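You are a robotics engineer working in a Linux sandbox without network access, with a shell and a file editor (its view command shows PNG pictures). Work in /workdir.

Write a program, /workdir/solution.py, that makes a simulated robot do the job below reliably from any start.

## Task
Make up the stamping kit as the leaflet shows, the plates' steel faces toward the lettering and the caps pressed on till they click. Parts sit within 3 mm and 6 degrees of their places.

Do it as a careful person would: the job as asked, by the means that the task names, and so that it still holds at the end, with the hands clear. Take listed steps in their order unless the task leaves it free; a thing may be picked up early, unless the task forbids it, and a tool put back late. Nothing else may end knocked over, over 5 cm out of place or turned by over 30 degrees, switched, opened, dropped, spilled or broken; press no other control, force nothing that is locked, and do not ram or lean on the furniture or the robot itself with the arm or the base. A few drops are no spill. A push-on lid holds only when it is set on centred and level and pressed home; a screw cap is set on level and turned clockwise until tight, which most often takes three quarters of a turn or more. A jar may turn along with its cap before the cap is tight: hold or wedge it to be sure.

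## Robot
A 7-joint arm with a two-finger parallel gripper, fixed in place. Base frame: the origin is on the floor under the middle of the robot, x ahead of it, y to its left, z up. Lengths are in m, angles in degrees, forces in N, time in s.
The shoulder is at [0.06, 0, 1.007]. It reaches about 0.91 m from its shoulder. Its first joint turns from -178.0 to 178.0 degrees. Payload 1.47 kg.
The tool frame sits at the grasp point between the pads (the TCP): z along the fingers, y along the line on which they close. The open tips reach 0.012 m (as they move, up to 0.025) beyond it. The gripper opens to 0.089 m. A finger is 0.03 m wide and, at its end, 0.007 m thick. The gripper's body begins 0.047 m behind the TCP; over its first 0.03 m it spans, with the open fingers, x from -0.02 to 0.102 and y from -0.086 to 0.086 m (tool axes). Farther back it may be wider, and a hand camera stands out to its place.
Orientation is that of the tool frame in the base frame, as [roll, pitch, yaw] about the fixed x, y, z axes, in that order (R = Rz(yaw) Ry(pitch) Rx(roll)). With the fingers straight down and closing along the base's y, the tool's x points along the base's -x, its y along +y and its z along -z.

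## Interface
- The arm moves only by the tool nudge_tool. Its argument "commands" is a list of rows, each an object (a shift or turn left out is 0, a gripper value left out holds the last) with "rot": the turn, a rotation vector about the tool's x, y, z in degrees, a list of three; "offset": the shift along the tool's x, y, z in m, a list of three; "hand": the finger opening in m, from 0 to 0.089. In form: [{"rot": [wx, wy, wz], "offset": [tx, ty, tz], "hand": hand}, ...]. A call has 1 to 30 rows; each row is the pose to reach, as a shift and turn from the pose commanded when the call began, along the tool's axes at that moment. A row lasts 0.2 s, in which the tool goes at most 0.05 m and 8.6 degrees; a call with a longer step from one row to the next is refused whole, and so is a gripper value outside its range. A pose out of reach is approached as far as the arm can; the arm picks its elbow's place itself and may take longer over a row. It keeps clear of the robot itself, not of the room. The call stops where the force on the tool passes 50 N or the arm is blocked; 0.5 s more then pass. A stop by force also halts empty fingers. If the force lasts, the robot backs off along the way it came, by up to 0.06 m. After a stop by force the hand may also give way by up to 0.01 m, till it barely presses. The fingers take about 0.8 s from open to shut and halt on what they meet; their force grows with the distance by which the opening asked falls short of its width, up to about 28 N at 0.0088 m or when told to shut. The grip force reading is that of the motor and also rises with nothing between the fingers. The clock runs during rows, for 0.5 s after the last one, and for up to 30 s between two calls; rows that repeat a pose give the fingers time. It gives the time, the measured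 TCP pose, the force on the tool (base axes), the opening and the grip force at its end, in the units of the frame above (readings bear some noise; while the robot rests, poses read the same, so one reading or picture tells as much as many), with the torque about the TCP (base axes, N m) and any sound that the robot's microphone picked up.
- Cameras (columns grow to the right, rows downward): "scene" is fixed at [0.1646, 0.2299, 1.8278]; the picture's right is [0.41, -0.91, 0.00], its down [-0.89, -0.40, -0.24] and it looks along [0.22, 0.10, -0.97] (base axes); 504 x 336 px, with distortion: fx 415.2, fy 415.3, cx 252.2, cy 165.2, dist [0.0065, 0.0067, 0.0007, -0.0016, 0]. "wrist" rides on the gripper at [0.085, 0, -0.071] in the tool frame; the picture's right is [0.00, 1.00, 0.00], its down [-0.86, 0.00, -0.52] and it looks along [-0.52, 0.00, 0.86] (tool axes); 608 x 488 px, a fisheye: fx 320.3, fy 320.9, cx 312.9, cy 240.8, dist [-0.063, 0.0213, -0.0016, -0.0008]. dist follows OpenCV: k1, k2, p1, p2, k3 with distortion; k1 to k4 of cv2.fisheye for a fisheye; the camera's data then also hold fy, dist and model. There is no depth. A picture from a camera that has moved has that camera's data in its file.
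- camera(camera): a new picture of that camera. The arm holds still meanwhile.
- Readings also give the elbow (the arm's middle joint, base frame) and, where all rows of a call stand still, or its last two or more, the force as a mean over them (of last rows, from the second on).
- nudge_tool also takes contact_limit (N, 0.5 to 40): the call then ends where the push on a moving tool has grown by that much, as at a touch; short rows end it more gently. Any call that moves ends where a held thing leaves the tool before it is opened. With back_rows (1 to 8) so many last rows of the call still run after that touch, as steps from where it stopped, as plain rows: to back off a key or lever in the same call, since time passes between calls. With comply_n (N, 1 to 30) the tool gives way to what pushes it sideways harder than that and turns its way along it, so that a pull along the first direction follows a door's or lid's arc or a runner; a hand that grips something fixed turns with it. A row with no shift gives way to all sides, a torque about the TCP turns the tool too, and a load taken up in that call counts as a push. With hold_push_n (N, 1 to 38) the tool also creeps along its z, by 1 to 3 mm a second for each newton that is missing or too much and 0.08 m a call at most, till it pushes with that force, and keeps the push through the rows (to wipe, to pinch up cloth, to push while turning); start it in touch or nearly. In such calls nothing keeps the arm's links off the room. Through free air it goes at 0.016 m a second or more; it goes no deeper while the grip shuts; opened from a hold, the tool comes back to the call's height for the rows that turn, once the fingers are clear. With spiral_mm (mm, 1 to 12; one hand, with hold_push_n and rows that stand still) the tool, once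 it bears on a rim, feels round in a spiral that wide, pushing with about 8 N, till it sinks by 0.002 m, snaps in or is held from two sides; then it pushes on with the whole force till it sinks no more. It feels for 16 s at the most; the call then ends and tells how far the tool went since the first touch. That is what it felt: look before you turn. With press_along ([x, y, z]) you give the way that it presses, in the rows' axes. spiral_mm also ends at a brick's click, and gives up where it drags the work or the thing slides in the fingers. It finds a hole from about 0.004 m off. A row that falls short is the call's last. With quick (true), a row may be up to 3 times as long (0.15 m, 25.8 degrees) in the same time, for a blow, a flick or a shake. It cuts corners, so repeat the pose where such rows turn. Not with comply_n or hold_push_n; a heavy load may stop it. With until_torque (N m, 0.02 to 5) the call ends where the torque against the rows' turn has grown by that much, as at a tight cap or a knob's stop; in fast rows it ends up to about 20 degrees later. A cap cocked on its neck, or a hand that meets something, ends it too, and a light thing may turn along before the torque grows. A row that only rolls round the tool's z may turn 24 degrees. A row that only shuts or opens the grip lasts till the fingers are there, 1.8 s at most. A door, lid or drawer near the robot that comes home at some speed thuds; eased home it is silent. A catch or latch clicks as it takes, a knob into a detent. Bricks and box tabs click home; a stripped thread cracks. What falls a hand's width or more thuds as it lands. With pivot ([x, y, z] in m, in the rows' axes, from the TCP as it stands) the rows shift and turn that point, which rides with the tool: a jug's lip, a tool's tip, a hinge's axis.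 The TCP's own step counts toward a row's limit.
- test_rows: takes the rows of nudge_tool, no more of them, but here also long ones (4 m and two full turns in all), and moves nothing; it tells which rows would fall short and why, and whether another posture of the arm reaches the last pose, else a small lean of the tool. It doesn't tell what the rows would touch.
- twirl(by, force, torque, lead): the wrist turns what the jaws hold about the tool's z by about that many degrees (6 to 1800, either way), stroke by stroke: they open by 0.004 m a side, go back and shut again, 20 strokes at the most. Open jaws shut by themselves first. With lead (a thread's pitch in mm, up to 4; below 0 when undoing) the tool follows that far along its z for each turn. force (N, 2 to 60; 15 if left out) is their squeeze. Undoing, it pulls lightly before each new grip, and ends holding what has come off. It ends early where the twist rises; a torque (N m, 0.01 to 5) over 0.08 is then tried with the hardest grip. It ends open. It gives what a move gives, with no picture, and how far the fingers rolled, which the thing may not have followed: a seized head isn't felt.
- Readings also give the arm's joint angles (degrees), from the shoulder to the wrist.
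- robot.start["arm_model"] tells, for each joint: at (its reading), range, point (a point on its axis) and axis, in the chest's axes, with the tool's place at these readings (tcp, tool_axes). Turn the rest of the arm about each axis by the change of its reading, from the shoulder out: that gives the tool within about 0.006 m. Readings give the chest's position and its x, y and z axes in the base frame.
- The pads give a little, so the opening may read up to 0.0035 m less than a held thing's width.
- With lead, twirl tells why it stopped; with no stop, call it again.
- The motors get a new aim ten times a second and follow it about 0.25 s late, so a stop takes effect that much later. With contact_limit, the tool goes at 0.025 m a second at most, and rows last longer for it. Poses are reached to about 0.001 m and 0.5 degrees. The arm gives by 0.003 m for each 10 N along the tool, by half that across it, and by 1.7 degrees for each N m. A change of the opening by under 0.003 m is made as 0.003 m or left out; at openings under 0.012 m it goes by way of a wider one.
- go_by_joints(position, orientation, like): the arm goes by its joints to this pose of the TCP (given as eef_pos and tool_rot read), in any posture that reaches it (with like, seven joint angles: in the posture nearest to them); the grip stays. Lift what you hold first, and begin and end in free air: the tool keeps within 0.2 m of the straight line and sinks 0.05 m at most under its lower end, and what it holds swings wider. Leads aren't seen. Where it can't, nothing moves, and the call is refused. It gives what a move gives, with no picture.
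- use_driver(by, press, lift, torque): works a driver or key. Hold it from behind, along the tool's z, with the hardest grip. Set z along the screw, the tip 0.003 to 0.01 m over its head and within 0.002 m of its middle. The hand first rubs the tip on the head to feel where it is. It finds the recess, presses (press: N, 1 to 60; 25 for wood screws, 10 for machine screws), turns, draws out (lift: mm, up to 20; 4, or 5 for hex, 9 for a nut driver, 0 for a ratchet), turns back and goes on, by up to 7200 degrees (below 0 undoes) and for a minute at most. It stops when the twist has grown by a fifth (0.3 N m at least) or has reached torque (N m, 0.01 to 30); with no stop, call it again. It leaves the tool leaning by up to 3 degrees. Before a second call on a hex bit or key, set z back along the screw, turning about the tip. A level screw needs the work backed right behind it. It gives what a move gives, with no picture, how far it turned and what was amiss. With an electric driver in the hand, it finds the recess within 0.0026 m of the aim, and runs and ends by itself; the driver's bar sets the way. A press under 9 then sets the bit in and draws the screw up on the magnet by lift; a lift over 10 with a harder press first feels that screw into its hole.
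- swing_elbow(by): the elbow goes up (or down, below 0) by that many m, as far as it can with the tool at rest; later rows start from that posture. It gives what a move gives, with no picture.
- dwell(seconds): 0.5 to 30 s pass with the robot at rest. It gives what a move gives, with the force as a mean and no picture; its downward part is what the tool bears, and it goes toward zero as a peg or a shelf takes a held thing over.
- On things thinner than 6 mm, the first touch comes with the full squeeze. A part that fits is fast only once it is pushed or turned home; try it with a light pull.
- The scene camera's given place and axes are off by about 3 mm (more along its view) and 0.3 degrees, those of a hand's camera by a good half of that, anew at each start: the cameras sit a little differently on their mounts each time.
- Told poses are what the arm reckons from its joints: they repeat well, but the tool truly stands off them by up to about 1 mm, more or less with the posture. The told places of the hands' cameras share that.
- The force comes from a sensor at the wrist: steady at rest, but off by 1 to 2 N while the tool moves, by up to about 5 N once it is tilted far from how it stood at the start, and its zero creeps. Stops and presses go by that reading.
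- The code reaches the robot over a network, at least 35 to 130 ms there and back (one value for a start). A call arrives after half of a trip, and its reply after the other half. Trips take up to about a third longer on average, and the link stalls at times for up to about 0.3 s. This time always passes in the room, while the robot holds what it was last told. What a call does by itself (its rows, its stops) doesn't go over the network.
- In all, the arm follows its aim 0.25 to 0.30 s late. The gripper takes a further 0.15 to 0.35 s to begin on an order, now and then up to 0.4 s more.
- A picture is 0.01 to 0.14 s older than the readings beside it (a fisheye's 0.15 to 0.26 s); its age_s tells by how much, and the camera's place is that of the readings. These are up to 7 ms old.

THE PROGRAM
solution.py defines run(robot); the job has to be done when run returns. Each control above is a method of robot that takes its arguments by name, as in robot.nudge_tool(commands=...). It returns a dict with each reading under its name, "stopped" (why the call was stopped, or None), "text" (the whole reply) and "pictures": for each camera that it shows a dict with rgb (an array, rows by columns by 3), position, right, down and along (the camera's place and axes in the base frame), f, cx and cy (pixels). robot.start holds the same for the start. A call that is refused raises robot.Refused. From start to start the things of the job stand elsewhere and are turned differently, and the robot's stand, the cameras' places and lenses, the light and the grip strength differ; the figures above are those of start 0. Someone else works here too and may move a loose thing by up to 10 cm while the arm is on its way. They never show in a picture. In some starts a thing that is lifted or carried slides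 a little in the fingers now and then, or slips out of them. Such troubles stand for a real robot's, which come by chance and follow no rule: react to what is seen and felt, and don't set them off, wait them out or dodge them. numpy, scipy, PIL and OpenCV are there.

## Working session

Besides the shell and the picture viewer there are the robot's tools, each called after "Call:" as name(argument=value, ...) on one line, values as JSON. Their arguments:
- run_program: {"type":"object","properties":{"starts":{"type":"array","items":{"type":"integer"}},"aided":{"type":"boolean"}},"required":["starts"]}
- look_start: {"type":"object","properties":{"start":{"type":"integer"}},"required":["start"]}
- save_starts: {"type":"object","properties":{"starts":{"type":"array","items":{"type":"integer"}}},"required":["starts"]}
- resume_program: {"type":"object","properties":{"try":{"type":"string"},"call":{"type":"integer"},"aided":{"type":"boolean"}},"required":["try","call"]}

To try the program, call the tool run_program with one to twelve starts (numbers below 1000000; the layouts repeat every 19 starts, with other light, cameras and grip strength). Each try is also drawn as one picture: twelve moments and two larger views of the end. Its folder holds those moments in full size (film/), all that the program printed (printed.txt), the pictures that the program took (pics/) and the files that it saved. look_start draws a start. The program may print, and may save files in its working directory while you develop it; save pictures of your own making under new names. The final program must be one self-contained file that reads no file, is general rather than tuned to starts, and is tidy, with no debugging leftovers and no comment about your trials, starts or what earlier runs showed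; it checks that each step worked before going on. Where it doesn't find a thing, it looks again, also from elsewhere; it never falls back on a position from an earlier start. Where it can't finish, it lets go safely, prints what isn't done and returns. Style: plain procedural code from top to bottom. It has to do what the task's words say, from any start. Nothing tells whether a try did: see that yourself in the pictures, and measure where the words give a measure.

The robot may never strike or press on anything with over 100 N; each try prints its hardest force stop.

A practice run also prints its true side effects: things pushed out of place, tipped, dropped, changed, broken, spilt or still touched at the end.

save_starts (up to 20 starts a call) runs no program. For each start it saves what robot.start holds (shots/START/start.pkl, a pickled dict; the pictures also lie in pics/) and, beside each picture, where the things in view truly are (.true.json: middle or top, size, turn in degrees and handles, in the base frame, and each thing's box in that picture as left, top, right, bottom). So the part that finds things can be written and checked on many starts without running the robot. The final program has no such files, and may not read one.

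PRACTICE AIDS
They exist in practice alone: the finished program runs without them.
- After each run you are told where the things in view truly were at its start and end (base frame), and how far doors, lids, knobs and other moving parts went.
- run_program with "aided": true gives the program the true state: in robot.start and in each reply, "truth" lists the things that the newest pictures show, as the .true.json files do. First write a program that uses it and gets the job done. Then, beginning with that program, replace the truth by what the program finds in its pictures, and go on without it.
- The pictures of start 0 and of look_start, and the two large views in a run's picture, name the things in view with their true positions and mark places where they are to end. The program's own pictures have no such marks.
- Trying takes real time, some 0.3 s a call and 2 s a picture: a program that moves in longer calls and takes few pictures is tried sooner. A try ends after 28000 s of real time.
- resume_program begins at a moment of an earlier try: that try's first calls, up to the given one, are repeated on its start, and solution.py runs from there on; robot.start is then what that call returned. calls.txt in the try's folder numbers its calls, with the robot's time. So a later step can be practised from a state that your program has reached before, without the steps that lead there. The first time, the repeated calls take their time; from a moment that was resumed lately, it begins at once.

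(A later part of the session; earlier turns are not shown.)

Call:
run_program(starts=[0,1,5,10,13,18], aided=true)

```text
start 0: the program ran to its end; ended at 1392 s after 827 calls; force stops 0; side effects: none; picture: runs/012_start0/film.png
truly, at the start (base frame, m): stamping caddy middle [0.467, 0.304, 0.755], turned 50.0 degrees; teal stamper barrel middle [0.741, 0.191, 0.768], turned -139.0 degrees; silicone head middle [0.607, 0.159, 0.761], turned -131.0 degrees; purple stamper barrel middle [0.765, 0.143, 0.768], turned -45.0 degrees; silicone head middle [0.61, 0.029, 0.753], turned -41.0 degrees; pink stamper barrel middle [0.68, 0.228, 0.768], turned -45.0 degrees; silicone head middle [0.677, 0.055, 0.761], turned -45.0 degrees; white mini polish middle [0.432, 0.477, 0.754], turned -140.0 degrees; gold mini polish middle [0.201, 0.709, 0.754], turned 59.0 degrees; red mini polish middle [0.259, 0.486, 0.777], turned -20.0 degrees; green mini polish middle [0.199, 0.501, 0.777], turned -45.0 degrees; blue backed plate middle [0.298, 0.567, 0.785], turned -45.0 degrees; yellow backed plate middle [0.346, 0.615, 0.785], turned -45.0 degrees; red backed plate middle [0.322, 0.591, 0.785], turned -45.0 degrees; plain scraper middle [0.274, 0.543, 0.773], turned -45.0 degrees; stamper cap middle [0.575, 0.086, 0.759], turned 32.0 degrees
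truly, at the end (base frame, m): stamping caddy middle [0.467, 0.304, 0.755], turned 50.0 degrees; teal stamper barrel middle [0.45, 0.349, 0.774], turned -41.0 degrees; purple stamper barrel middle [0.482, 0.387, 0.774], turned -18.0 degrees; pink stamper barrel middle [0.516, 0.426, 0.774], turned -29.0 degrees; white mini polish middle [0.501, 0.28, 0.783], turned -58.0 degrees; gold mini polish middle [0.529, 0.311, 0.783], turned 21.0 degrees; red mini polish middle [0.555, 0.343, 0.783], turned -3.0 degrees; green mini polish middle [0.581, 0.373, 0.783], turned -69.0 degrees; blue backed plate middle [0.374, 0.283, 0.791], turned 50.0 degrees; yellow backed plate middle [0.396, 0.264, 0.791], turned 50.0 degrees; red backed plate middle [0.421, 0.244, 0.791], turned 49.0 degrees; plain scraper middle [0.443, 0.205, 0.779], turned 49.0 degrees; stamper cap middle [0.516, 0.426, 0.8], turned 65.0 degrees; stamper cap middle [0.45, 0.349, 0.8], turned 48.0 degrees; stamper cap middle [0.482, 0.387, 0.8], turned -8.0 degrees
S17 |0 push |3 push |5 stage |8 stage |9 noexam S17 stage nopick stage |10 stage nopick stage stage |16
VERDICT ['6?', '7?'] worst 2.4
cpu 101 real 1092 sim 1392 calls 827 pics 140

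start 1: the program ran to its end; ended at 1352 s after 822 calls; force stops 0; side effects: none; picture: runs/012_start1/film.png
truly, at the start (base frame, m): stamping caddy middle [0.413, -0.195, 0.755], turned 115.0 degrees; teal stamper barrel middle [0.542, -0.48, 0.768], turned -90.0 degrees; silicone head middle [0.418, -0.42, 0.761], turned -90.0 degrees; purple stamper barrel middle [0.569, -0.615, 0.757], turned 0.0 degrees; silicone head middle [0.333, -0.482, 0.753], turned 169.0 degrees; pink stamper barrel middle [0.542, -0.42, 0.768], turned -90.0 degrees; silicone head middle [0.39, -0.554, 0.761], turned -57.0 degrees; white mini polish middle [0.374, 0.039, 0.777], turned -40.0 degrees; gold mini polish middle [0.301, 0.181, 0.753], turned -86.0 degrees; red mini polish middle [0.449, 0.042, 0.777], turned 33.0 degrees; green mini polish middle [0.395, 0.114, 0.777], turned -86.0 degrees; blue backed plate middle [0.513, 0.099, 0.785], turned -86.0 degrees; yellow backed plate middle [0.581, 0.103, 0.785], turned -86.0 degrees; red backed plate middle [0.547, 0.101, 0.785], turned -86.0 degrees; plain scraper middle [0.479, 0.097, 0.773], turned -86.0 degrees; stamper cap middle [0.481, -0.401, 0.762], turned -86.0 degrees
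truly, at the end (base frame, m): stamping caddy middle [0.413, -0.195, 0.755], turned 115.0 degrees; purple stamper barrel middle [0.343, -0.146, 0.774], turned 52.0 degrees; pink stamper barrel middle [0.323, -0.101, 0.774], turned -116.0 degrees; white mini polish middle [0.45, -0.173, 0.783], turned -68.0 degrees; gold mini polish middle [0.433, -0.137, 0.783], turned -164.0 degrees; red mini polish middle [0.415, -0.1, 0.783], turned -54.0 degrees; green mini polish middle [0.397, -0.063, 0.783], turned -174.0 degrees; blue backed plate middle [0.392, -0.289, 0.791], turned 115.0 degrees; yellow backed plate middle [0.42, -0.274, 0.791], turned 115.0 degrees; red backed plate middle [0.449, -0.26, 0.791], turned 115.0 degrees; plain scraper middle [0.493, -0.257, 0.779], turned 116.0 degrees; stamper cap middle [0.366, -0.191, 0.8], turned -104.0 degrees; stamper cap middle [0.323, -0.101, 0.8], turned -109.0 degrees; stamper cap middle [0.343, -0.146, 0.8], turned -78.0 degrees; parts board middle [0.481, 0.097, 0.751], turned -86.0 degrees; stamping kit leaflet middle [0.747, -0.198, 0.873], turned -97.0 degrees
S17 |0 push spiral |1 stage stage push |2 push spiral |3 push |4 push |5 stage stage push spiral |10 stage swing |16
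VERDICT ['7?'] worst 1.8
cpu 78 real 1087 sim 1352 calls 822 pics 122

start 5: the program ran to its end; ended at 920 s after 524 calls; force stops 0; side effects: none; picture: runs/012_start5/film.png
truly, at the start (base frame, m): stamping caddy middle [0.462, 0.325, 0.755], turned -126.0 degrees; teal stamper barrel middle [0.758, 0.15, 0.768], turned -45.0 degrees; silicone head middle [0.584, 0.033, 0.753], turned -130.0 degrees; purple stamper barrel middle [0.862, 0.1, 0.764], turned -32.0 degrees; silicone head middle [0.668, 0.038, 0.761], turned -79.0 degrees; pink stamper barrel middle [0.715, 0.223, 0.768], turned -134.0 degrees; silicone head middle [0.713, 0.02, 0.761], turned -45.0 degrees; white mini polish middle [0.282, 0.422, 0.777], turned -43.0 degrees; gold mini polish middle [0.187, 0.483, 0.777], turned 163.0 degrees; red mini polish middle [0.321, 0.458, 0.777], turned 47.0 degrees; green mini polish middle [0.249, 0.454, 0.777], turned -43.0 degrees; blue backed plate middle [0.345, 0.523, 0.785], turned -43.0 degrees; yellow backed plate middle [0.392, 0.573, 0.785], turned -43.0 degrees; red backed plate middle [0.368, 0.548, 0.785], turned -43.0 degrees; plain scraper middle [0.322, 0.499, 0.773], turned -43.0 degrees; stamper cap middle [0.644, 0.155, 0.762], turned 48.0 degrees
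truly, at the end (base frame, m): stamping caddy middle [0.461, 0.317, 0.755], turned -126.0 degrees; teal stamper barrel middle [0.481, 0.274, 0.774], turned -44.0 degrees; silicone head middle [0.549, 0.008, 0.753], turned 90.0 degrees; purple stamper barrel middle [0.452, 0.233, 0.774], turned 96.0 degrees; silicone head middle [0.482, 0.274, 0.797], turned -7.0 degrees; pink stamper barrel middle [0.423, 0.192, 0.774], turned -93.0 degrees; silicone head middle [0.452, 0.233, 0.797], turned 6.0 degrees; white mini polish middle [0.282, 0.422, 0.777], turned -43.0 degrees; gold mini polish middle [0.187, 0.483, 0.777], turned 163.0 degrees; red mini polish middle [0.321, 0.458, 0.777], turned 47.0 degrees; green mini polish middle [0.249, 0.454, 0.777], turned -43.0 degrees; blue backed plate middle [0.345, 0.523, 0.785], turned -43.0 degrees; yellow backed plate middle [0.392, 0.573, 0.785], turned -43.0 degrees; red backed plate middle [0.368, 0.548, 0.785], turned -43.0 degrees; plain scraper middle [0.322, 0.499, 0.773], turned -43.0 degrees; stamper cap middle [0.644, 0.155, 0.762], turned 48.0 degrees
Not done: step 6, the rose head.
Not done: step 7, the white cap.
Not done: step 8, the white cap.
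Not done: step 9, the white cap.
Not done: step 10, the white polish.
Not done: step 11, the gold polish.
Not done: step 12, the red polish.
Not done: step 13, the green polish.
Not done: step 14, the blue plate.
Not done: step 15, the gold plate.
Not done: step 16, the red plate.
Not done: step 17, the orange scraper.
S17 |0 push spiral |1 noexam S17 stage push spiral noconfirm |2 push |3 push |5 stage stage stage stage stage stage stage stage stage FAILED
VERDICT ['6?', '7?', '8?', '9:[  16.  -164.5   -6. ]/0/0'] worst 277.9
cpu 74 real 680 sim 920 calls 524 pics 96

start 10: the program ran to its end; ended at 438 s after 215 calls; force stops 0; side effects: kit barrel teal on the floor; picture: runs/012_start10/film.png
truly, at the start (base frame, m): stamping caddy middle [0.464, 0.334, 0.755], turned -135.0 degrees; teal stamper barrel middle [0.757, 0.163, 0.768], turned 128.0 degrees; silicone head middle [0.612, 0.117, 0.761], turned 177.0 degrees; purple stamper barrel middle [0.836, 0.099, 0.768], turned 82.0 degrees; silicone head middle [0.647, 0.069, 0.761], turned 85.0 degrees; pink stamper barrel middle [0.716, 0.192, 0.768], turned -45.0 degrees; silicone head middle [0.713, 0.02, 0.761], turned -45.0 degrees; white mini polish middle [0.267, 0.433, 0.777], turned -45.0 degrees; gold mini polish middle [0.217, 0.527, 0.777], turned -53.0 degrees; red mini polish middle [0.331, 0.341, 0.766], turned 70.0 degrees; green mini polish middle [0.235, 0.465, 0.777], turned -45.0 degrees; blue backed plate middle [0.334, 0.532, 0.785], turned -45.0 degrees; yellow backed plate middle [0.382, 0.58, 0.785], turned -45.0 degrees; red backed plate middle [0.358, 0.556, 0.785], turned -45.0 degrees; plain scraper middle [0.31, 0.508, 0.773], turned -45.0 degrees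; stamper cap middle [0.672, 0.148, 0.762], turned -45.0 degrees
truly, at the end (base frame, m): stamping caddy middle [0.464, 0.334, 0.755], turned -135.0 degrees; silicone head middle [0.612, 0.117, 0.761], turned 177.0 degrees; purple stamper barrel middle [0.836, 0.099, 0.768], turned 82.0 degrees; silicone head middle [0.647, 0.069, 0.761], turned 85.0 degrees; pink stamper barrel middle [0.716, 0.192, 0.768], turned -45.0 degrees; silicone head middle [0.713, 0.02, 0.761], turned -45.0 degrees; white mini polish middle [0.267, 0.433, 0.777], turned -45.0 degrees; gold mini polish middle [0.217, 0.527, 0.777], turned -53.0 degrees; red mini polish middle [0.331, 0.341, 0.766], turned 70.0 degrees; green mini polish middle [0.235, 0.465, 0.777], turned -45.0 degrees; blue backed plate middle [0.334, 0.532, 0.785], turned -45.0 degrees; yellow backed plate middle [0.382, 0.58, 0.785], turned -45.0 degrees; red backed plate middle [0.358, 0.556, 0.785], turned -45.0 degrees; plain scraper middle [0.31, 0.508, 0.773], turned -45.0 degrees; stamper cap middle [0.672, 0.148, 0.762], turned -45.0 degrees; stamper cap middle [0.714, 0.106, 0.762], turned -45.0 degrees
Not done: step 1, the teal barrel.
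Not done: step 2, the purple barrel.
Not done: step 3, the pink barrel.
Not done: step 4, the rose head.
Not done: step 5, the rose head.
Not done: step 6, the rose head.
Not done: step 7, the white cap.
Not done: step 8, the white cap.
Not done: step 9, the white cap.
Not done: step 10, the white polish.
Not done: step 11, the gold polish.
Not done: step 12, the red polish.
Not done: step 13, the green polish.
Not done: step 14, the blue plate.
Not done: step 15, the gold plate.
Not done: step 16, the red plate.
Not done: step 17, the orange scraper.
S15 |0 noexam S16 stage HEARD(thud) HEARD(thud) noexam S15 S15 S14 FAILED
VERDICT ['0:[  53.7  226.7 -754. ]/0/0', '1:[-171.2  387.2   -6. ]/0/0', '2:[-202.1  236.6   -6. ]/0/0', '6?'] worst 789.2
cpu 76 real 342 sim 438 calls 215 pics 66

start 13: the program ran to its end; ended at 808 s after 467 calls; force stops 0; side effects: none; picture: runs/012_start13/film.png
truly, at the start (base frame, m): stamping caddy middle [0.44, -0.195, 0.755], turned -90.0 degrees; teal stamper barrel middle [0.494, -0.484, 0.768], turned -93.0 degrees; silicone head middle [0.301, -0.491, 0.753], turned -88.0 degrees; purple stamper barrel middle [0.445, -0.389, 0.768], turned -38.0 degrees; silicone head middle [0.37, -0.476, 0.761], turned -93.0 degrees; pink stamper barrel middle [0.509, -0.397, 0.768], turned 123.0 degrees; silicone head middle [0.367, -0.536, 0.761], turned -93.0 degrees; white mini polish middle [0.347, -0.064, 0.753], turned 1.0 degrees; gold mini polish middle [0.444, 0.23, 0.754], turned -176.0 degrees; red mini polish middle [0.406, -0.031, 0.769], turned -170.0 degrees; green mini polish middle [0.345, 0.113, 0.777], turned -90.0 degrees; blue backed plate middle [0.462, 0.09, 0.785], turned -90.0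 degrees; yellow backed plate middle [0.53, 0.09, 0.785], turned -90.0 degrees; red backed plate middle [0.496, 0.09, 0.785], turned -90.0 degrees; plain scraper middle [0.428, 0.09, 0.773], turned -90.0 degrees; stamper cap middle [0.35, -0.415, 0.762], turned -24.0 degrees
truly, at the end (base frame, m): stamping caddy middle [0.44, -0.195, 0.755], turned -90.0 degrees; teal stamper barrel middle [0.482, -0.219, 0.774], turned -106.0 degrees; purple stamper barrel middle [0.482, -0.269, 0.774], turned -59.0 degrees; pink stamper barrel middle [0.482, -0.319, 0.774], turned 101.0 degrees; white mini polish middle [0.347, -0.064, 0.753], turned 1.0 degrees; gold mini polish middle [0.444, 0.23, 0.754], turned -176.0 degrees; red mini polish middle [0.406, -0.031, 0.769], turned -170.0 degrees; green mini polish middle [0.345, 0.113, 0.777], turned -90.0 degrees; blue backed plate middle [0.462, 0.09, 0.785], turned -90.0 degrees; yellow backed plate middle [0.53, 0.09, 0.785], turned -90.0 degrees; red backed plate middle [0.496, 0.09, 0.785], turned -90.0 degrees; plain scraper middle [0.428, 0.09, 0.773], turned -90.0 degrees; stamper cap middle [0.482, -0.219, 0.8], turned -56.0 degrees; stamper cap middle [0.482, -0.319, 0.8], turned -126.0 degrees; stamper cap middle [0.482, -0.269, 0.8], turned -106.0 degrees; stamping kit leaflet middle [0.711, -0.185, 0.873], turned -83.0 degrees
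Not done: step 10, the white polish.
Not done: step 11, the gold polish.
Not done: step 12, the red polish.
Not done: step 13, the green polish.
Not done: step 14, the blue plate.
Not done: step 15, the gold plate.
Not done: step 16, the red plate.
Not done: step 17, the orange scraper.
S17 |5 stage nopick stage |9 NOPLAN NOPLAN NOPLAN NOPLAN NOPLAN NOPLAN NOPLAN NOPLAN NOPLAN FAILED
VERDICT ['7?', '8?', '9:[-135.3  -51.   -30. ]/90/0', '10:[-470.4   46.   -29. ]/90/0'] worst 473.5
cpu 74 real 647 sim 808 calls 467 pics 93

start 18: the program ran to its end; ended at 1310 s after 773 calls; force stops 0; side effects: none; picture: runs/012_start18/film.png
truly, at the start (base frame, m): stamping caddy middle [0.555, 0.35, 0.755], turned -45.0 degrees; teal stamper barrel middle [0.793, 0.185, 0.768], turned -45.0 degrees; silicone head middle [0.661, 0.22, 0.756], turned 155.0 degrees; purple stamper barrel middle [0.882, 0.122, 0.765], turned -108.0 degrees; silicone head middle [0.706, 0.098, 0.761], turned -45.0 degrees; pink stamper barrel middle [0.654, 0.115, 0.768], turned -35.0 degrees; silicone head middle [0.748, 0.055, 0.761], turned -45.0 degrees; white mini polish middle [0.479, 0.517, 0.771], turned -125.0 degrees; gold mini polish middle [0.21, 0.529, 0.777], turned 64.0 degrees; red mini polish middle [0.337, 0.499, 0.777], turned -171.0 degrees; green mini polish middle [0.267, 0.502, 0.777], turned -46.0 degrees; blue backed plate middle [0.367, 0.567, 0.785], turned -46.0 degrees; yellow backed plate middle [0.416, 0.614, 0.785], turned -46.0 degrees; red backed plate middle [0.391, 0.591, 0.785], turned -46.0 degrees; plain scraper middle [0.343, 0.543, 0.773], turned -46.0 degrees; stamper cap middle [0.684, 0.048, 0.759], turned -123.0 degrees
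truly, at the end (base frame, m): stamping caddy middle [0.555, 0.35, 0.755], turned -45.0 degrees; teal stamper barrel middle [0.601, 0.362, 0.774], turned -21.0 degrees; purple stamper barrel middle [0.637, 0.327, 0.774], turned -127.0 degrees; pink stamper barrel middle [0.672, 0.292, 0.774], turned -65.0 degrees; white mini polish middle [0.528, 0.318, 0.783], turned -141.0 degrees; gold mini polish middle [0.557, 0.289, 0.783], turned -87.0 degrees; red mini polish middle [0.586, 0.26, 0.783], turned 100.0 degrees; green mini polish middle [0.614, 0.232, 0.783], turned -150.0 degrees; blue backed plate middle [0.545, 0.445, 0.791], turned -45.0 degrees; yellow backed plate middle [0.521, 0.423, 0.791], turned -45.0 degrees; red backed plate middle [0.499, 0.4, 0.791], turned -45.0 degrees; plain scraper middle [0.458, 0.382, 0.779], turned -45.0 degrees; stamper cap middle [0.672, 0.292, 0.8], turned 153.0 degrees; stamper cap middle [0.637, 0.327, 0.8], turned 9.0 degrees; stamper cap middle [0.601, 0.362, 0.8], turned -84.0 degrees
S17 |1 stage |3 nopick STOP(stopped in row 5: the hel) nopick noexam S17 |4 push |5 stage push spiral |8 stage |9 stage |12 push |16
VERDICT ['6?', '7?'] worst 2.3
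cpu 101 real 1035 sim 1310 calls 773 pics 136
```

```bash
cd /workdir
cat > dev/tr.sh <<'E'
#!/bin/bash
# tr.sh run_glob awk_range
cut -c1-${W:-175} /workdir/runs/$1/trace.txt | sed -E 's/ +/ /g; s/0\.0419+6?/0.042/; s/mean force: \[[^]]*\]//; s/the tool went since the first touch/went/; s/true tilt/tt/g' | awk "$2"
E
chmod +x dev/tr.sh; dev/tr.sh 012_start10 '1' | grep -v final | head -40; echo; dev/tr.sh 012_start5 '/step 5 /,0' | grep -v final | head -40
```

```text
 9.7 first look True mount [-0.2 0.5 -0.5]
 65.2 SURVEY True caddy m 0.75 err [-0.2 1.7 -0. ] dyaw 0.1 leaflet 0.09 mats 2 heaps 2 parts 15 set 0
 65.2 blue plate [0.333 0.534 0.787] tilt 2 m 0.44 n 190 | err [-1.2 2.2 1.8] tt 0 dyaw 1
 65.2 gold plate [0.379 0.582 0.789] tilt 3 m 0.55 n 302 | err [-2.9 1.7 3.5] tt 0 dyaw 0
 65.2 orange scraper [0.306 0.509 0.774] tilt 0 m 0.74 n 38 | err [-3.9 1. 0.7] tt 0 dyaw 1
 65.2 gold polish [0.329 0.610 0.751] tilt 162 m 0.74 n 27 | err [112.5 83.5 -25.7] tt 0
 65.2 white polish [-0.145 0.090 0.778] tilt 39 m 1.00 n 15 | err [-412.2 -343.2 0.8] tt 0
 65.2 === step 0 ('barrel', 'teal') call 41
 98.6 examine False teal barrel [0.757 0.164 0.767] tilt 0 m 0.80 n 183 | err [-23.8 65.9 -1.1] tt 0
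 153.5 SURVEY True caddy m 0.74 err [-0.3 1.6 0.1] dyaw 0.1 leaflet 0.08 mats 2 heaps 1 parts 16 set 0
 153.5 gold plate [0.379 0.582 0.789] tilt 3 m 0.54 n 315 | err [-2.7 1.5 3.8] tt 0 dyaw 0
 153.5 gold polish [0.320 0.618 0.758] tilt 120 m 0.68 n 25 | err [103.1 90.9 -19.2] tt 0
 153.5 red polish [0.294 0.590 0.755] tilt 0 m 0.65 n 8 | err [-36.7 249.4 -11.2] tt 56
 153.5 white polish [-0.146 0.064 0.774] tilt 32 m 0.47 n 21 | err [-412.5 -368.8 -2.8] tt 0
 180.2 examine True teal barrel [0.781 0.099 0.768] tilt 0 m 0.76 n 120 | err [0.3 0.8 0.1] tt 0
 180.2 plan_seating inf None
 180.2 plan_staging 7.1 ('head 38 tilt 7', 0.049, [0.516, 0.01, 0.775], 'head -90 tilt 8')
 202.5 pick True gap 0.034 teal barrel [0.780 0.099 0.807] tilt 0 m 0.76 n 120 | err [-0.9 -0.8 -0.2] tt 0
 213.9 call 103 {} z 0.8206 F [0.3, -0.5, 0.2] thud heard: thud
 213.9 put_down held False teal barrel [0.515 0.007 0.759] tilt 0 m 0.76 n 120 | err [ 45. 48.5 623.5] tt 29
 214.9 call 104 {} z 0.8293 F [0.2, -0.3, -0.1] thud heard: thud
 238.3 examine False teal barrel [0.515 0.007 0.759] tilt 0 m 0.76 n 120 | err [-84. -81.5 739.5] tt 0
 294.1 SURVEY True caddy m 0.69 err [-0.4 1.6 -0.3] dyaw 0.1 leaflet 0.08 mats 4 heaps 0 parts 15 set 0
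 294.1 gold plate [0.379 0.582 0.789] tilt 3 m 0.57 n 322 | err [-3.3 1.7 3.7] tt 0 dyaw 0
 294.1 red plate [0.355 0.557 0.788] tilt 3 m 0.50 n 259 | err [-3.4 1.3 2.5] tt 0 dyaw 0
 294.1 gold polish [0.330 0.610 0.752] tilt 162 m 0.63 n 31 | err [113.5 82.7 -25. ] tt 0
 294.1 green polish [0.624 0.436 0.786] tilt 0 m 0.33 n 230 | err [389.3 -28.6 9. ] tt 0
 294.1 red polish [0.289 0.570 0.776] tilt 0 m 0.63 n 30 | err [-41.5 229.3 9.9] tt 56
 360.1 SURVEY True caddy m 0.71 err [-0.4 2. -0.2] dyaw 0.1 leaflet 0.09 mats 2 heaps 2 parts 15 set 0
 360.1 blue plate [0.333 0.535 0.787] tilt 3 m 0.44 n 188 | err [-0.7 2.5 1.9] tt 0 dyaw 2
 360.1 gold plate [0.379 0.582 0.789] tilt 3 m 0.53 n 301 | err [-2.9 1.9 4.1] tt 0 dyaw 0
 360.1 red plate [0.354 0.558 0.788] tilt 3 m 0.56 n 230 | err [-4. 1.6 3. ] tt 0 dyaw 0
 360.1 orange scraper [0.305 0.509 0.773] tilt 0 m 0.81 n 35 | err [-4.7 0.7 0.2] tt 0 dyaw 1
 360.1 gold polish [0.332 0.609 0.753] tilt 164 m 0.70 n 28 | err [114.7 81.8 -24.2] tt 0
 360.1 red polish [0.365 0.540 0.773] tilt 136 m 0.33 n 85 | err [ 34.4 198.5 6.7] tt 56
 360.1 white polish [0.725 0.099 0.767] tilt 110 m 0.35 n 185 | err [ 458.2 -333.9 -10.1] tt 0
 424.7 SURVEY True caddy m 0.72 err [-0.3 1.9 -0.3] dyaw 0.1 leaflet 0.07 mats 2 heaps 1 parts 14 set 0
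 424.7 gold plate [0.379 0.582 0.789] tilt 3 m 0.59 n 315 | err [-2.9 1.8 4.1] tt 0 dyaw 0
 424.7 red plate [0.354 0.557 0.788] tilt 4 m 0.59 n 256 | err [-4. 1.4 2.6] tt 0 dyaw -0
 424.7 gold polish [0.327 0.615 0.753] tilt 157 m 0.79 n 31 | err [109.5 88.1 -23.5] tt 0

 493.9 === step 5 ('head', 'rose') call 291
 516.0 examine True rose head [0.584 0.032 0.751] tilt 180 m 0.90 n 147 | err [ 0. -0.6 -1.8] tt 180
 516.0 plan_staging 59.8 ('head 98 tilt 60', 0.042, [0.563, 0.008, 0.769], 'head 0 tilt 30')
 532.3 pick True gap 0.0252 rose head [0.584 0.033 0.791] tilt 180 m 0.90 n 147 | err [-1.7 -0.2 0.5] tt 180
 544.0 put_down held False rose head [0.547 0.008 0.756] tilt 90 m 0.90 n 147 | err [-1.6 -0.3 3.5] tt 90
 566.4 examine True rose head [0.548 0.008 0.752] tilt 91 m 0.79 n 161 | err [-1.1 -0. -0.7] tt 90
 566.4 plan_staging 44.4 ('head 1 tilt 2', 0.042, [0.546, 0.008, 0.769], 'head 0 tilt 0')
 583.6 pick True gap 0.0252 rose head [0.548 0.008 0.792] tilt 90 m 0.79 n 161 | err [-1.1 -0. 0.8] tt 90
 589.3 put_down held False rose head [0.548 0.009 0.753] tilt 90 m 0.79 n 161 | err [-0.6 -0.1 -0.4] tt 90
 612.1 examine True rose head [0.548 0.008 0.752] tilt 89 m 0.75 n 157 | err [-0.6 -0.7 -0.7] tt 90
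 612.1 plan_staging 44.6 ('head -0 tilt 3', 0.042, [0.546, 0.008, 0.769], 'head 0 tilt 0')
 630.0 pick True gap 0.0252 rose head [0.549 0.009 0.792] tilt 89 m 0.75 n 157 | err [-0.8 0.1 0.8] tt 89
 635.5 put_down held False rose head [0.549 0.008 0.752] tilt 90 m 0.75 n 157 | err [-0.3 0.7 -0.6] tt 90
 658.2 examine True rose head [0.548 0.007 0.752] tilt 91 m 0.79 n 156 | err [-0.6 -0.2 -0.7] tt 90
 658.2 plan_staging 44.2 ('head 1 tilt 1', 0.042, [0.546, 0.008, 0.769], 'head 0 tilt 0')
 676.7 pick True gap 0.0252 rose head [0.548 0.007 0.792] tilt 91 m 0.79 n 156 | err [-0.7 0.5 0.8] tt 90
 682.5 put_down held False rose head [0.549 0.009 0.752] tilt 91 m 0.79 n 156 | err [-1.2 0.5 -0.5] tt 90
 704.9 examine True rose head [0.549 0.008 0.752] tilt 90 m 0.80 n 161 | err [-1.4 0.1 -0.7] tt 90
 704.9 plan_staging 44.0 ('head -1 tilt 0', 0.042, [0.546, 0.008, 0.769], 'head 0 tilt 0')
 723.3 pick True gap 0.0252 rose head [0.548 0.009 0.792] tilt 90 m 0.80 n 161 | err [-0.7 0.2 1.1] tt 90
 729.1 put_down held False rose head [0.548 0.007 0.752] tilt 90 m 0.80 n 161 | err [-0.7 -0.9 -0.7] tt 90
 752.7 examine True rose head [0.548 0.007 0.752] tilt 90 m 0.80 n 155 | err [-0.8 -0.7 -0.7] tt 90
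 752.7 plan_staging 44.0 ('head 1 tilt 0', 0.042, [0.546, 0.008, 0.769], 'head 0 tilt 0')
 770.6 pick True gap 0.0248 rose head [0.549 0.008 0.793] tilt 90 m 0.80 n 155 | err [-0.7 0.3 1.3] tt 90
 776.1 put_down held False rose head [0.549 0.008 0.753] tilt 90 m 0.80 n 155 | err [-0.1 -1. 0.1] tt 90
 798.1 examine True rose head [0.548 0.008 0.752] tilt 91 m 0.79 n 160 | err [-0.9 -0.8 -0.6] tt 90
 798.1 plan_staging 44.1 ('head 1 tilt 1', 0.042, [0.546, 0.008, 0.769], 'head 0 tilt 0')
 815.4 pick True gap 0.0252 rose head [0.549 0.008 0.792] tilt 91 m 0.79 n 160 | err [-0.3 0.7 1. ] tt 90
 821.3 put_down held False rose head [0.549 0.008 0.752] tilt 90 m 0.79 n 160 | err [-0.2 0.4 -0.5] tt 90
 843.3 examine True rose head [0.548 0.008 0.752] tilt 91 m 0.81 n 160 | err [-1.1 0.1 -0.6] tt 90
 843.3 plan_staging 44.1 ('head 1 tilt 1', 0.042, [0.546, 0.008, 0.769], 'head 0 tilt 0')
 861.5 pick True gap 0.0252 rose head [0.547 0.009 0.792] tilt 91 m 0.81 n 160 | err [-1.6 0.3 0.7] tt 90
 867.4 put_down held False rose head [0.548 0.008 0.752] tilt 91 m 0.81 n 160 | err [-1.3 0.1 -0.7] tt 90
 890.7 examine True rose head [0.548 0.008 0.752] tilt 91 m 0.82 n 155 | err [-1.3 0. -0.6] tt 90
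 890.7 plan_staging 44.1 ('head -0 tilt 1', 0.042, [0.546, 0.008, 0.769], 'head 0 tilt 0')
 909.9 pick True gap 0.0252 rose head [0.548 0.008 0.792] tilt 91 m 0.82 n 155 | err [-1. 0.6 0.8] tt 90
 915.9 put_down held False rose head [0.548 0.008 0.752] tilt 90 m 0.82 n 155 | err [-0.5 -0.4 -0.9] tt 90
 920.1 S17 |0 push spiral |1 noexam S17 stage push spiral noconfirm |2 push |3 push |5 stage stage stage stage stage stage stage stage stage FAILED
```

```bash
cd /workdir; dev/tr.sh 012_start0 '/step 9 /,/step 11 /' | grep -vE "aim|confirm|insert" | head -40; echo; dev/tr.sh 012_start13 '/step 5 /,/step 6 /' | grep -vE "aim|confirm|insert"; echo;  dev/tr.sh 012_start18 '/step 3 /,/step 4 /' | grep -vE "aim|confirm|insert"; echo; dev/tr.sh 012_start1 '/step 10 /,/step 11 /' | grep -vE "aim|confirm|insert"; echo;  dev/tr.sh 012_start5 '/step 1 /,/step 2 /' ; grep -h "SURVEY" runs/012*/trace.txt | grep -v "leaflet 0.0" | cut -c1-130
```

```text
 652.3 === step 9 ('polish', 'white') call 403
 652.3 examine False white polish [0.800 0.464 0.762] tilt 96 m 0.68 n 41 | err [367.7 -12.6 8. ] tt 90
 709.9 SURVEY True caddy m 0.55 err [-0.3 -1. -0.1] dyaw -0.5 leaflet 0.80 mats 2 heaps 1 parts 8 set 9
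 709.9 blue plate [0.298 0.568 0.785] tilt 1 m 0.35 n 985 | err [ 0.3 1.4 -0.2] tt 0 dyaw 0
 709.9 gold plate [0.346 0.615 0.788] tilt 2 m 0.31 n 787 | err [-0.2 0.4 3.4] tt 0 dyaw 1
 709.9 red plate [0.322 0.590 0.785] tilt 3 m 0.43 n 643 | err [-0.2 -0.8 -0. ] tt 0 dyaw 0
 709.9 orange scraper [0.274 0.543 0.774] tilt 4 m 0.45 n 598 | err [0.5 0.2 1.5] tt 0 dyaw -0
 736.2 examine True white polish [0.431 0.477 0.753] tilt 91 m 0.65 n 247 | err [-0.7 0. -0.9] tt 90
 736.2 plan_staging 34.3 ('head 130 tilt 24', 0.03, [0.628, 0.12, 0.806], 'head -90 tilt 56')
 756.5 pick False gap 0.0301 white polish [0.431 0.477 0.753] tilt 91 m 0.65 n 247 | err [-3.7 -3. -0.9] tt 90
 778.0 examine True white polish [0.434 0.480 0.753] tilt 91 m 0.63 n 246 | err [-0.8 -0.2 -0.9] tt 90
 778.0 plan_staging 35.3 ('head 129 tilt 24', 0.03, [0.628, 0.12, 0.806], 'head -90 tilt 56')
 797.5 pick True gap 0.0154 white polish [0.434 0.480 0.791] tilt 91 m 0.63 n 246 | err [-2.3 0.7 -1.3] tt 90
 810.4 put_down held False white polish [0.628 0.138 0.780] tilt 0 m 0.63 n 246 | err [0.5 7.7 3.2] tt 0
 823.1 examine True white polish [0.628 0.130 0.777] tilt 0 m 0.98 n 172 | err [-0.1 -0.3 -0.1] tt 0
 823.1 plan_seating 0.4 ('head 13 tilt 0', 0.03, 'head 30 tilt 0')
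 838.6 pick True gap 0.0157 white polish [0.629 0.130 0.817] tilt 0 m 0.98 n 172 | err [ 0.5 0.7 -0.2] tt 0
 849.6 call 513 {'contact_limit': 5} z 0.8147 F [0.8, -0.3, -0.2] touch
 853.0 === step 10 ('polish', 'gold') call 517
 878.5 examine True gold polish [0.202 0.708 0.753] tilt 90 m 0.65 n 253 | err [ 0.6 -0.8 -0.6] tt 90
 878.5 plan_staging 24.9 ('head 142 tilt 27', 0.03, [0.638, 0.119, 0.796], 'head 120 tilt 62')
 894.7 pick False gap 0.0301 gold polish [0.202 0.708 0.753] tilt 90 m 0.65 n 253 | err [ 0.6 -0.8 0.4] tt 90
 919.7 examine True gold polish [0.202 0.708 0.753] tilt 90 m 0.61 n 253 | err [ 0.6 -1.2 0.3] tt 90
 919.7 plan_staging 46.0 ('head 148 tilt 2', 0.042, [0.348, 0.4, 0.77], 'head 45 tilt 0')
 936.5 pick True gap 0.0259 gold polish [0.201 0.708 0.794] tilt 90 m 0.61 n 253 | err [-0.7 -0.4 -0.3] tt 90
 945.6 put_down held False gold polish [0.356 0.408 0.754] tilt 90 m 0.61 n 253 | err [-0.7 -0.9 1.2] tt 90
 967.6 examine True gold polish [0.356 0.408 0.753] tilt 90 m 0.66 n 250 | err [-0.7 -0.9 0.3] tt 90
 967.6 plan_staging 17.1 ('head 45 tilt 30', 0.042, [0.637, 0.121, 0.776], 'head 120 tilt 60')
 985.9 pick True gap 0.0259 gold polish [0.356 0.409 0.794] tilt 90 m 0.66 n 250 | err [-1.9 0.2 0.1] tt 90
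 997.9 put_down held False gold polish [0.628 0.136 0.776] tilt 0 m 0.66 n 250 | err [-0. -1.1 -1.2] tt 0
1013.2 examine True gold polish [0.628 0.137 0.777] tilt 0 m 0.89 n 172 | err [-0.5 -0.3 -0.1] tt 0
1013.2 plan_seating 0.7 ('head 13 tilt 0', 0.03, 'head 49 tilt 0')
1029.4 pick True gap 0.0157 gold polish [0.627 0.137 0.817] tilt 0 m 0.89 n 172 | err [-0.7 -0.1 0.5] tt 1
1040.4 call 616 {'contact_limit': 5} z 0.8149 F [0.6, 0.0, 0.5] touch
1043.6 === step 11 ('polish', 'red') call 620

 293.2 === step 5 ('head', 'rose') call 183
 316.9 examine True rose head [0.300 -0.492 0.755] tilt 90 m 0.82 n 158 | err [-1.1 -0.5 1.6] tt 90
 316.9 plan_staging 19.9 ('head 6 tilt 60', 0.042, [0.504, 0.329, 0.772], 'head -75 tilt 24')
 333.4 pick False gap 0.0425 rose head [0.300 -0.492 0.755] tilt 90 m 0.82 n 158 | err [-1.1 -0.5 1.6] tt 90
 361.2 examine True rose head [0.300 -0.491 0.755] tilt 90 m 0.81 n 158 | err [-1. -0.4 1.6] tt 90
 361.2 plan_staging 19.1 ('head 3 tilt 60', 0.042, [0.504, 0.329, 0.772], 'head -75 tilt 24')
 380.1 pick True gap 0.0252 rose head [0.300 -0.491 0.794] tilt 90 m 0.81 n 158 | err [ 0.8 0.4 -1.6] tt 90
 395.3 put_down held False rose head [0.500 0.344 0.756] tilt 0 m 0.81 n 158 | err [ 0.6 -0.5 2.6] tt 0
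 413.0 examine True rose head [0.499 0.345 0.753] tilt 0 m 0.94 n 96 | err [ 0.1 -0.1 0.4] tt 0
 413.0 plan_seating 10.2 ('head 33 tilt 0', 0.042, 'head -90 tilt 0')
 433.0 pick True gap 0.0259 rose head [0.499 0.344 0.794] tilt 0 m 0.94 n 96 | err [-0.4 0.9 -1.3] tt 0
 448.2 call 254 {'contact_limit': 5} z 0.8216 F [0.2, 0.0, 0.0] touch
 451.7 === step 6 ('cap', 'white') call 258

 265.5 === step 3 ('head', 'rose') call 155
 278.6 examine True rose head [0.706 0.098 0.760] tilt 0 m 0.98 n 96 | err [-0.5 -0.2 -0.6] tt 0
 278.6 plan_seating 10.9 ('head 73 tilt 0', 0.042, 'head -45 tilt 0')
 285.9 vanished rose head [0.706 0.098 0.760] tilt 0 m 0.98 n 96 | err [-0.5 -0.2 -0.6] tt 0
 285.9 pick False gap 0.0421 rose head [0.706 0.098 0.760] tilt 0 m 0.98 n 96 | err [-0.5 -0.2 -0.6] tt 0
 301.4 examine True rose head [0.748 0.056 0.760] tilt 0 m 1.06 n 97 | err [-0. 0.6 -0.6] tt 0
 301.4 plan_seating 10.8 ('head 13 tilt 0', 0.042, 'head -45 tilt 0')
 320.6 call 184 {} z 0.8243 F [-0.3, 0.0, -0.4] stopped in row 5: the held thing left the tool; the commanded pose is now the measured one
 320.6 pick False gap 0.0 rose head [0.747 0.055 0.760] tilt 0 m 1.06 n 97 | err [-1.5 -1.1 -0.6] tt 0
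 337.2 vanished rose head [0.706 0.098 0.760] tilt 0 m 0.98 n 96
 337.2 examine False rose head [0.747 0.055 0.760] tilt 0 m 1.06 n 97 | err [-1.5 -1.1 -0.6] tt 0
 394.3 SURVEY True caddy m 0.75 err [-0.4 0.4 -0.2] dyaw -0.1 leaflet 0.92 mats 2 heaps 1 parts 14 set 3
 394.3 blue plate [0.366 0.568 0.787] tilt 0 m 0.42 n 902 | err [-1. 0.9 1.8] tt 0 dyaw 1
 394.3 gold plate [0.417 0.618 0.787] tilt 6 m 0.38 n 618 | err [1.2 3.9 2.4] tt 0 dyaw -2
 394.3 orange scraper [0.342 0.544 0.779] tilt 6 m 0.62 n 704 | err [-1.4 1.2 6.3] tt 0 dyaw 1
 394.3 rose head [0.662 0.217 0.752] tilt 0 m 0.72 n 96 | err [ 1. -2.8 -3.2] tt 65
 411.7 examine True rose head [0.685 0.147 0.760] tilt 0 m 1.03 n 98 | err [-0.2 0.5 -0.7] tt 0
 411.7 plan_seating 10.1 ('head 13 tilt 0', 0.042, 'head -45 tilt 0')
 426.1 pick True gap 0.0255 rose head [0.684 0.146 0.800] tilt 0 m 1.03 n 98 | err [-1.2 -0.3 0.7] tt 0
 438.2 call 249 {'contact_limit': 5} z 0.8195 F [-0.3, 0.3, 0.7] touch
 441.7 === step 4 ('head', 'rose') call 253

 850.8 === step 10 ('polish', 'gold') call 483
 873.5 examine True gold polish [0.301 0.182 0.754] tilt 89 m 0.63 n 250 | err [0.2 0.7 0.9] tt 90
 873.5 plan_staging 24.1 ('head -177 tilt 29', 0.042, [0.564, -0.09, 0.768], 'head 90 tilt 60')
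 890.4 swing_to True
 902.0 pick True gap 0.0259 gold polish [0.301 0.181 0.794] tilt 89 m 0.63 n 250 | err [-0.6 -0. -0.1] tt 90
 915.6 put_down held False gold polish [0.564 -0.072 0.769] tilt 0 m 0.63 n 250 | err [ 0.1 -0.1 -0.3] tt 0
 931.0 examine True gold polish [0.564 -0.071 0.769] tilt 0 m 0.86 n 171 | err [0.2 0.7 0. ] tt 0
 931.0 plan_seating 1.4 ('head -7 tilt 0', 0.03, 'head -65 tilt 0')
 947.4 pick True gap 0.0156 gold polish [0.564 -0.071 0.810] tilt 0 m 0.86 n 171 | err [-0.5 -0.3 0.5] tt 0
 959.5 call 541 {'contact_limit': 5} z 0.8140 F [0.1, 1.3, 0.5] touch
 963.1 === step 11 ('polish', 'red') call 545

 122.7 === step 1 ('barrel', 'purple') call 74
 140.3 vanished white cap [0.741 0.077 0.761] tilt 0 m 0.95 n 96
 140.3 examine False purple barrel [0.864 0.101 0.762] tilt 20 m 0.63 n 209 | err [ 2.2 0.5 -1.8] tt 20
 195.0 SURVEY True caddy m 0.72 err [-0.4 -0.8 -1.3] dyaw 0.3 leaflet 0.94 mats 2 heaps 1 parts 16 set 1
 195.0 orange scraper [0.321 0.499 0.778] tilt 5 m 0.67 n 564 | err [-0.6 0.4 5.3] tt 0 dyaw 0
 195.0 white polish [-0.164 0.063 0.764] tilt 0 m 0.69 n 56 | err [-445.9 -358.8 -13.4] tt 0
 224.1 examine True purple barrel [0.862 0.100 0.763] tilt 20 m 0.71 n 167 | err [-0.4 -0.4 -1. ] tt 20
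 224.1 plan_staging 8.7 ('head -13 tilt 24', 0.049, [0.596, 0.241, 0.773], 'head 90 tilt 38')
 241.0 pick True gap 0.034 purple barrel [0.862 0.100 0.802] tilt 20 m 0.71 n 167 | err [-0.8 0.4 1. ] tt 20
 251.7 put_down held False purple barrel [0.596 0.248 0.760] tilt 0 m 0.71 n 167 | err [ 0. -0.6 -0.1] tt 0
 266.6 examine True purple barrel [0.596 0.248 0.759] tilt 0 m 0.92 n 132 | err [ 0. -0.6 -1.3] tt 0
 266.6 plan_seating 5.1 ('head 23 tilt 0', 0.049, 'head 54 tilt 0')
 282.0 pick True gap 0.034 purple barrel [0.595 0.248 0.799] tilt 0 m 0.92 n 132 | err [-1.2 1.2 2.2] tt 0
 285.4 aim True caddy m 0.52 err [-0.4 -0.5 1.3] dyaw 0.2 held purple barrel [0.452 0.240 0.817] tilt 0 m 0.92 n 132 | err [-1.8 0.5 1.3] tt 0
 291.5 call 165 {'contact_limit': 5} z 0.8105 F [-0.2, -0.1, 0.1] touch
 293.6 call 166 {'hold_push_n': 9} z 0.8061 F [0.0, -2.2, 0.4] 
 308.6 call 167 {'hold_push_n': 9, 'spiral_mm': 4} z 0.7970 F [2.8, 7.1, 7.2]  went: [-0.0013, -0.0102, 0.0]
 311.4 insert True
 312.4 confirm None
 322.9 examine True purple barrel [0.451 0.231 0.773] tilt 0 m 0.89 n 92 | err [-0.6 -0.8 -0.6] tt 0
 322.9 plan_seating 8.5 ('head 53 tilt 0', 0.049, 'head 54 tilt 0')
 340.6 pick True gap 0.034 purple barrel [0.452 0.231 0.814] tilt 0 m 0.89 n 92 | err [-1. 0.4 0.9] tt 0
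 342.8 aim True caddy m 0.53 err [-0.6 -0.4 1.3] dyaw 0.2 held purple barrel [0.452 0.241 0.816] tilt 0 m 0.89 n 92 | err [-0.7 -0.1 0.7] tt 0
 349.8 call 197 {'contact_limit': 5} z 0.7976 F [0.4, 0.1, 0.5] touch
 352.3 insert True
 353.3 confirm purple barrel [0.450 0.231 0.773] tilt 0 m 0.67 n 45 | err [-1.4 -1. -1.3] tt 0
 353.3 === step 2 ('barrel', 'pink') call 201
  64.2  SURVEY True caddy m 0.58 err [-0.2 -1.   0.1] dyaw -0.5 leaflet 0.82 mats 3 heaps 0 parts 17 set 0
 709.9   SURVEY True caddy m 0.55 err [-0.3 -1.  -0.1] dyaw -0.5 leaflet 0.80 mats 2 heaps 1 parts 8 set 9
  64.6  SURVEY True caddy m 0.58 err [-0.3 -0.1  0. ] dyaw 0.3 leaflet 0.88 mats 2 heaps 1 parts 17 set 0
  64.7  SURVEY True caddy m 0.72 err [0.1 0.2 0.9] dyaw 0.1 leaflet 0.85 mats 2 heaps 1 parts 17 set 0
  59.4  SURVEY True caddy m 0.71 err [-0.2  0.4 -0.1] dyaw -0.0 leaflet 0.94 mats 3 heaps 0 parts 17 set 0
 394.3   SURVEY True caddy m 0.75 err [-0.4  0.4 -0.2] dyaw -0.1 leaflet 0.92 mats 2 heaps 1 parts 14 set 3
  62.0  SURVEY True caddy m 0.74 err [-0.4 -0.9 -1.4] dyaw 0.3 leaflet 0.94 mats 2 heaps 1 parts 17 set 0
 195.0   SURVEY True caddy m 0.72 err [-0.4 -0.8 -1.3] dyaw 0.3 leaflet 0.94 mats 2 heaps 1 parts 16 set 1
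```

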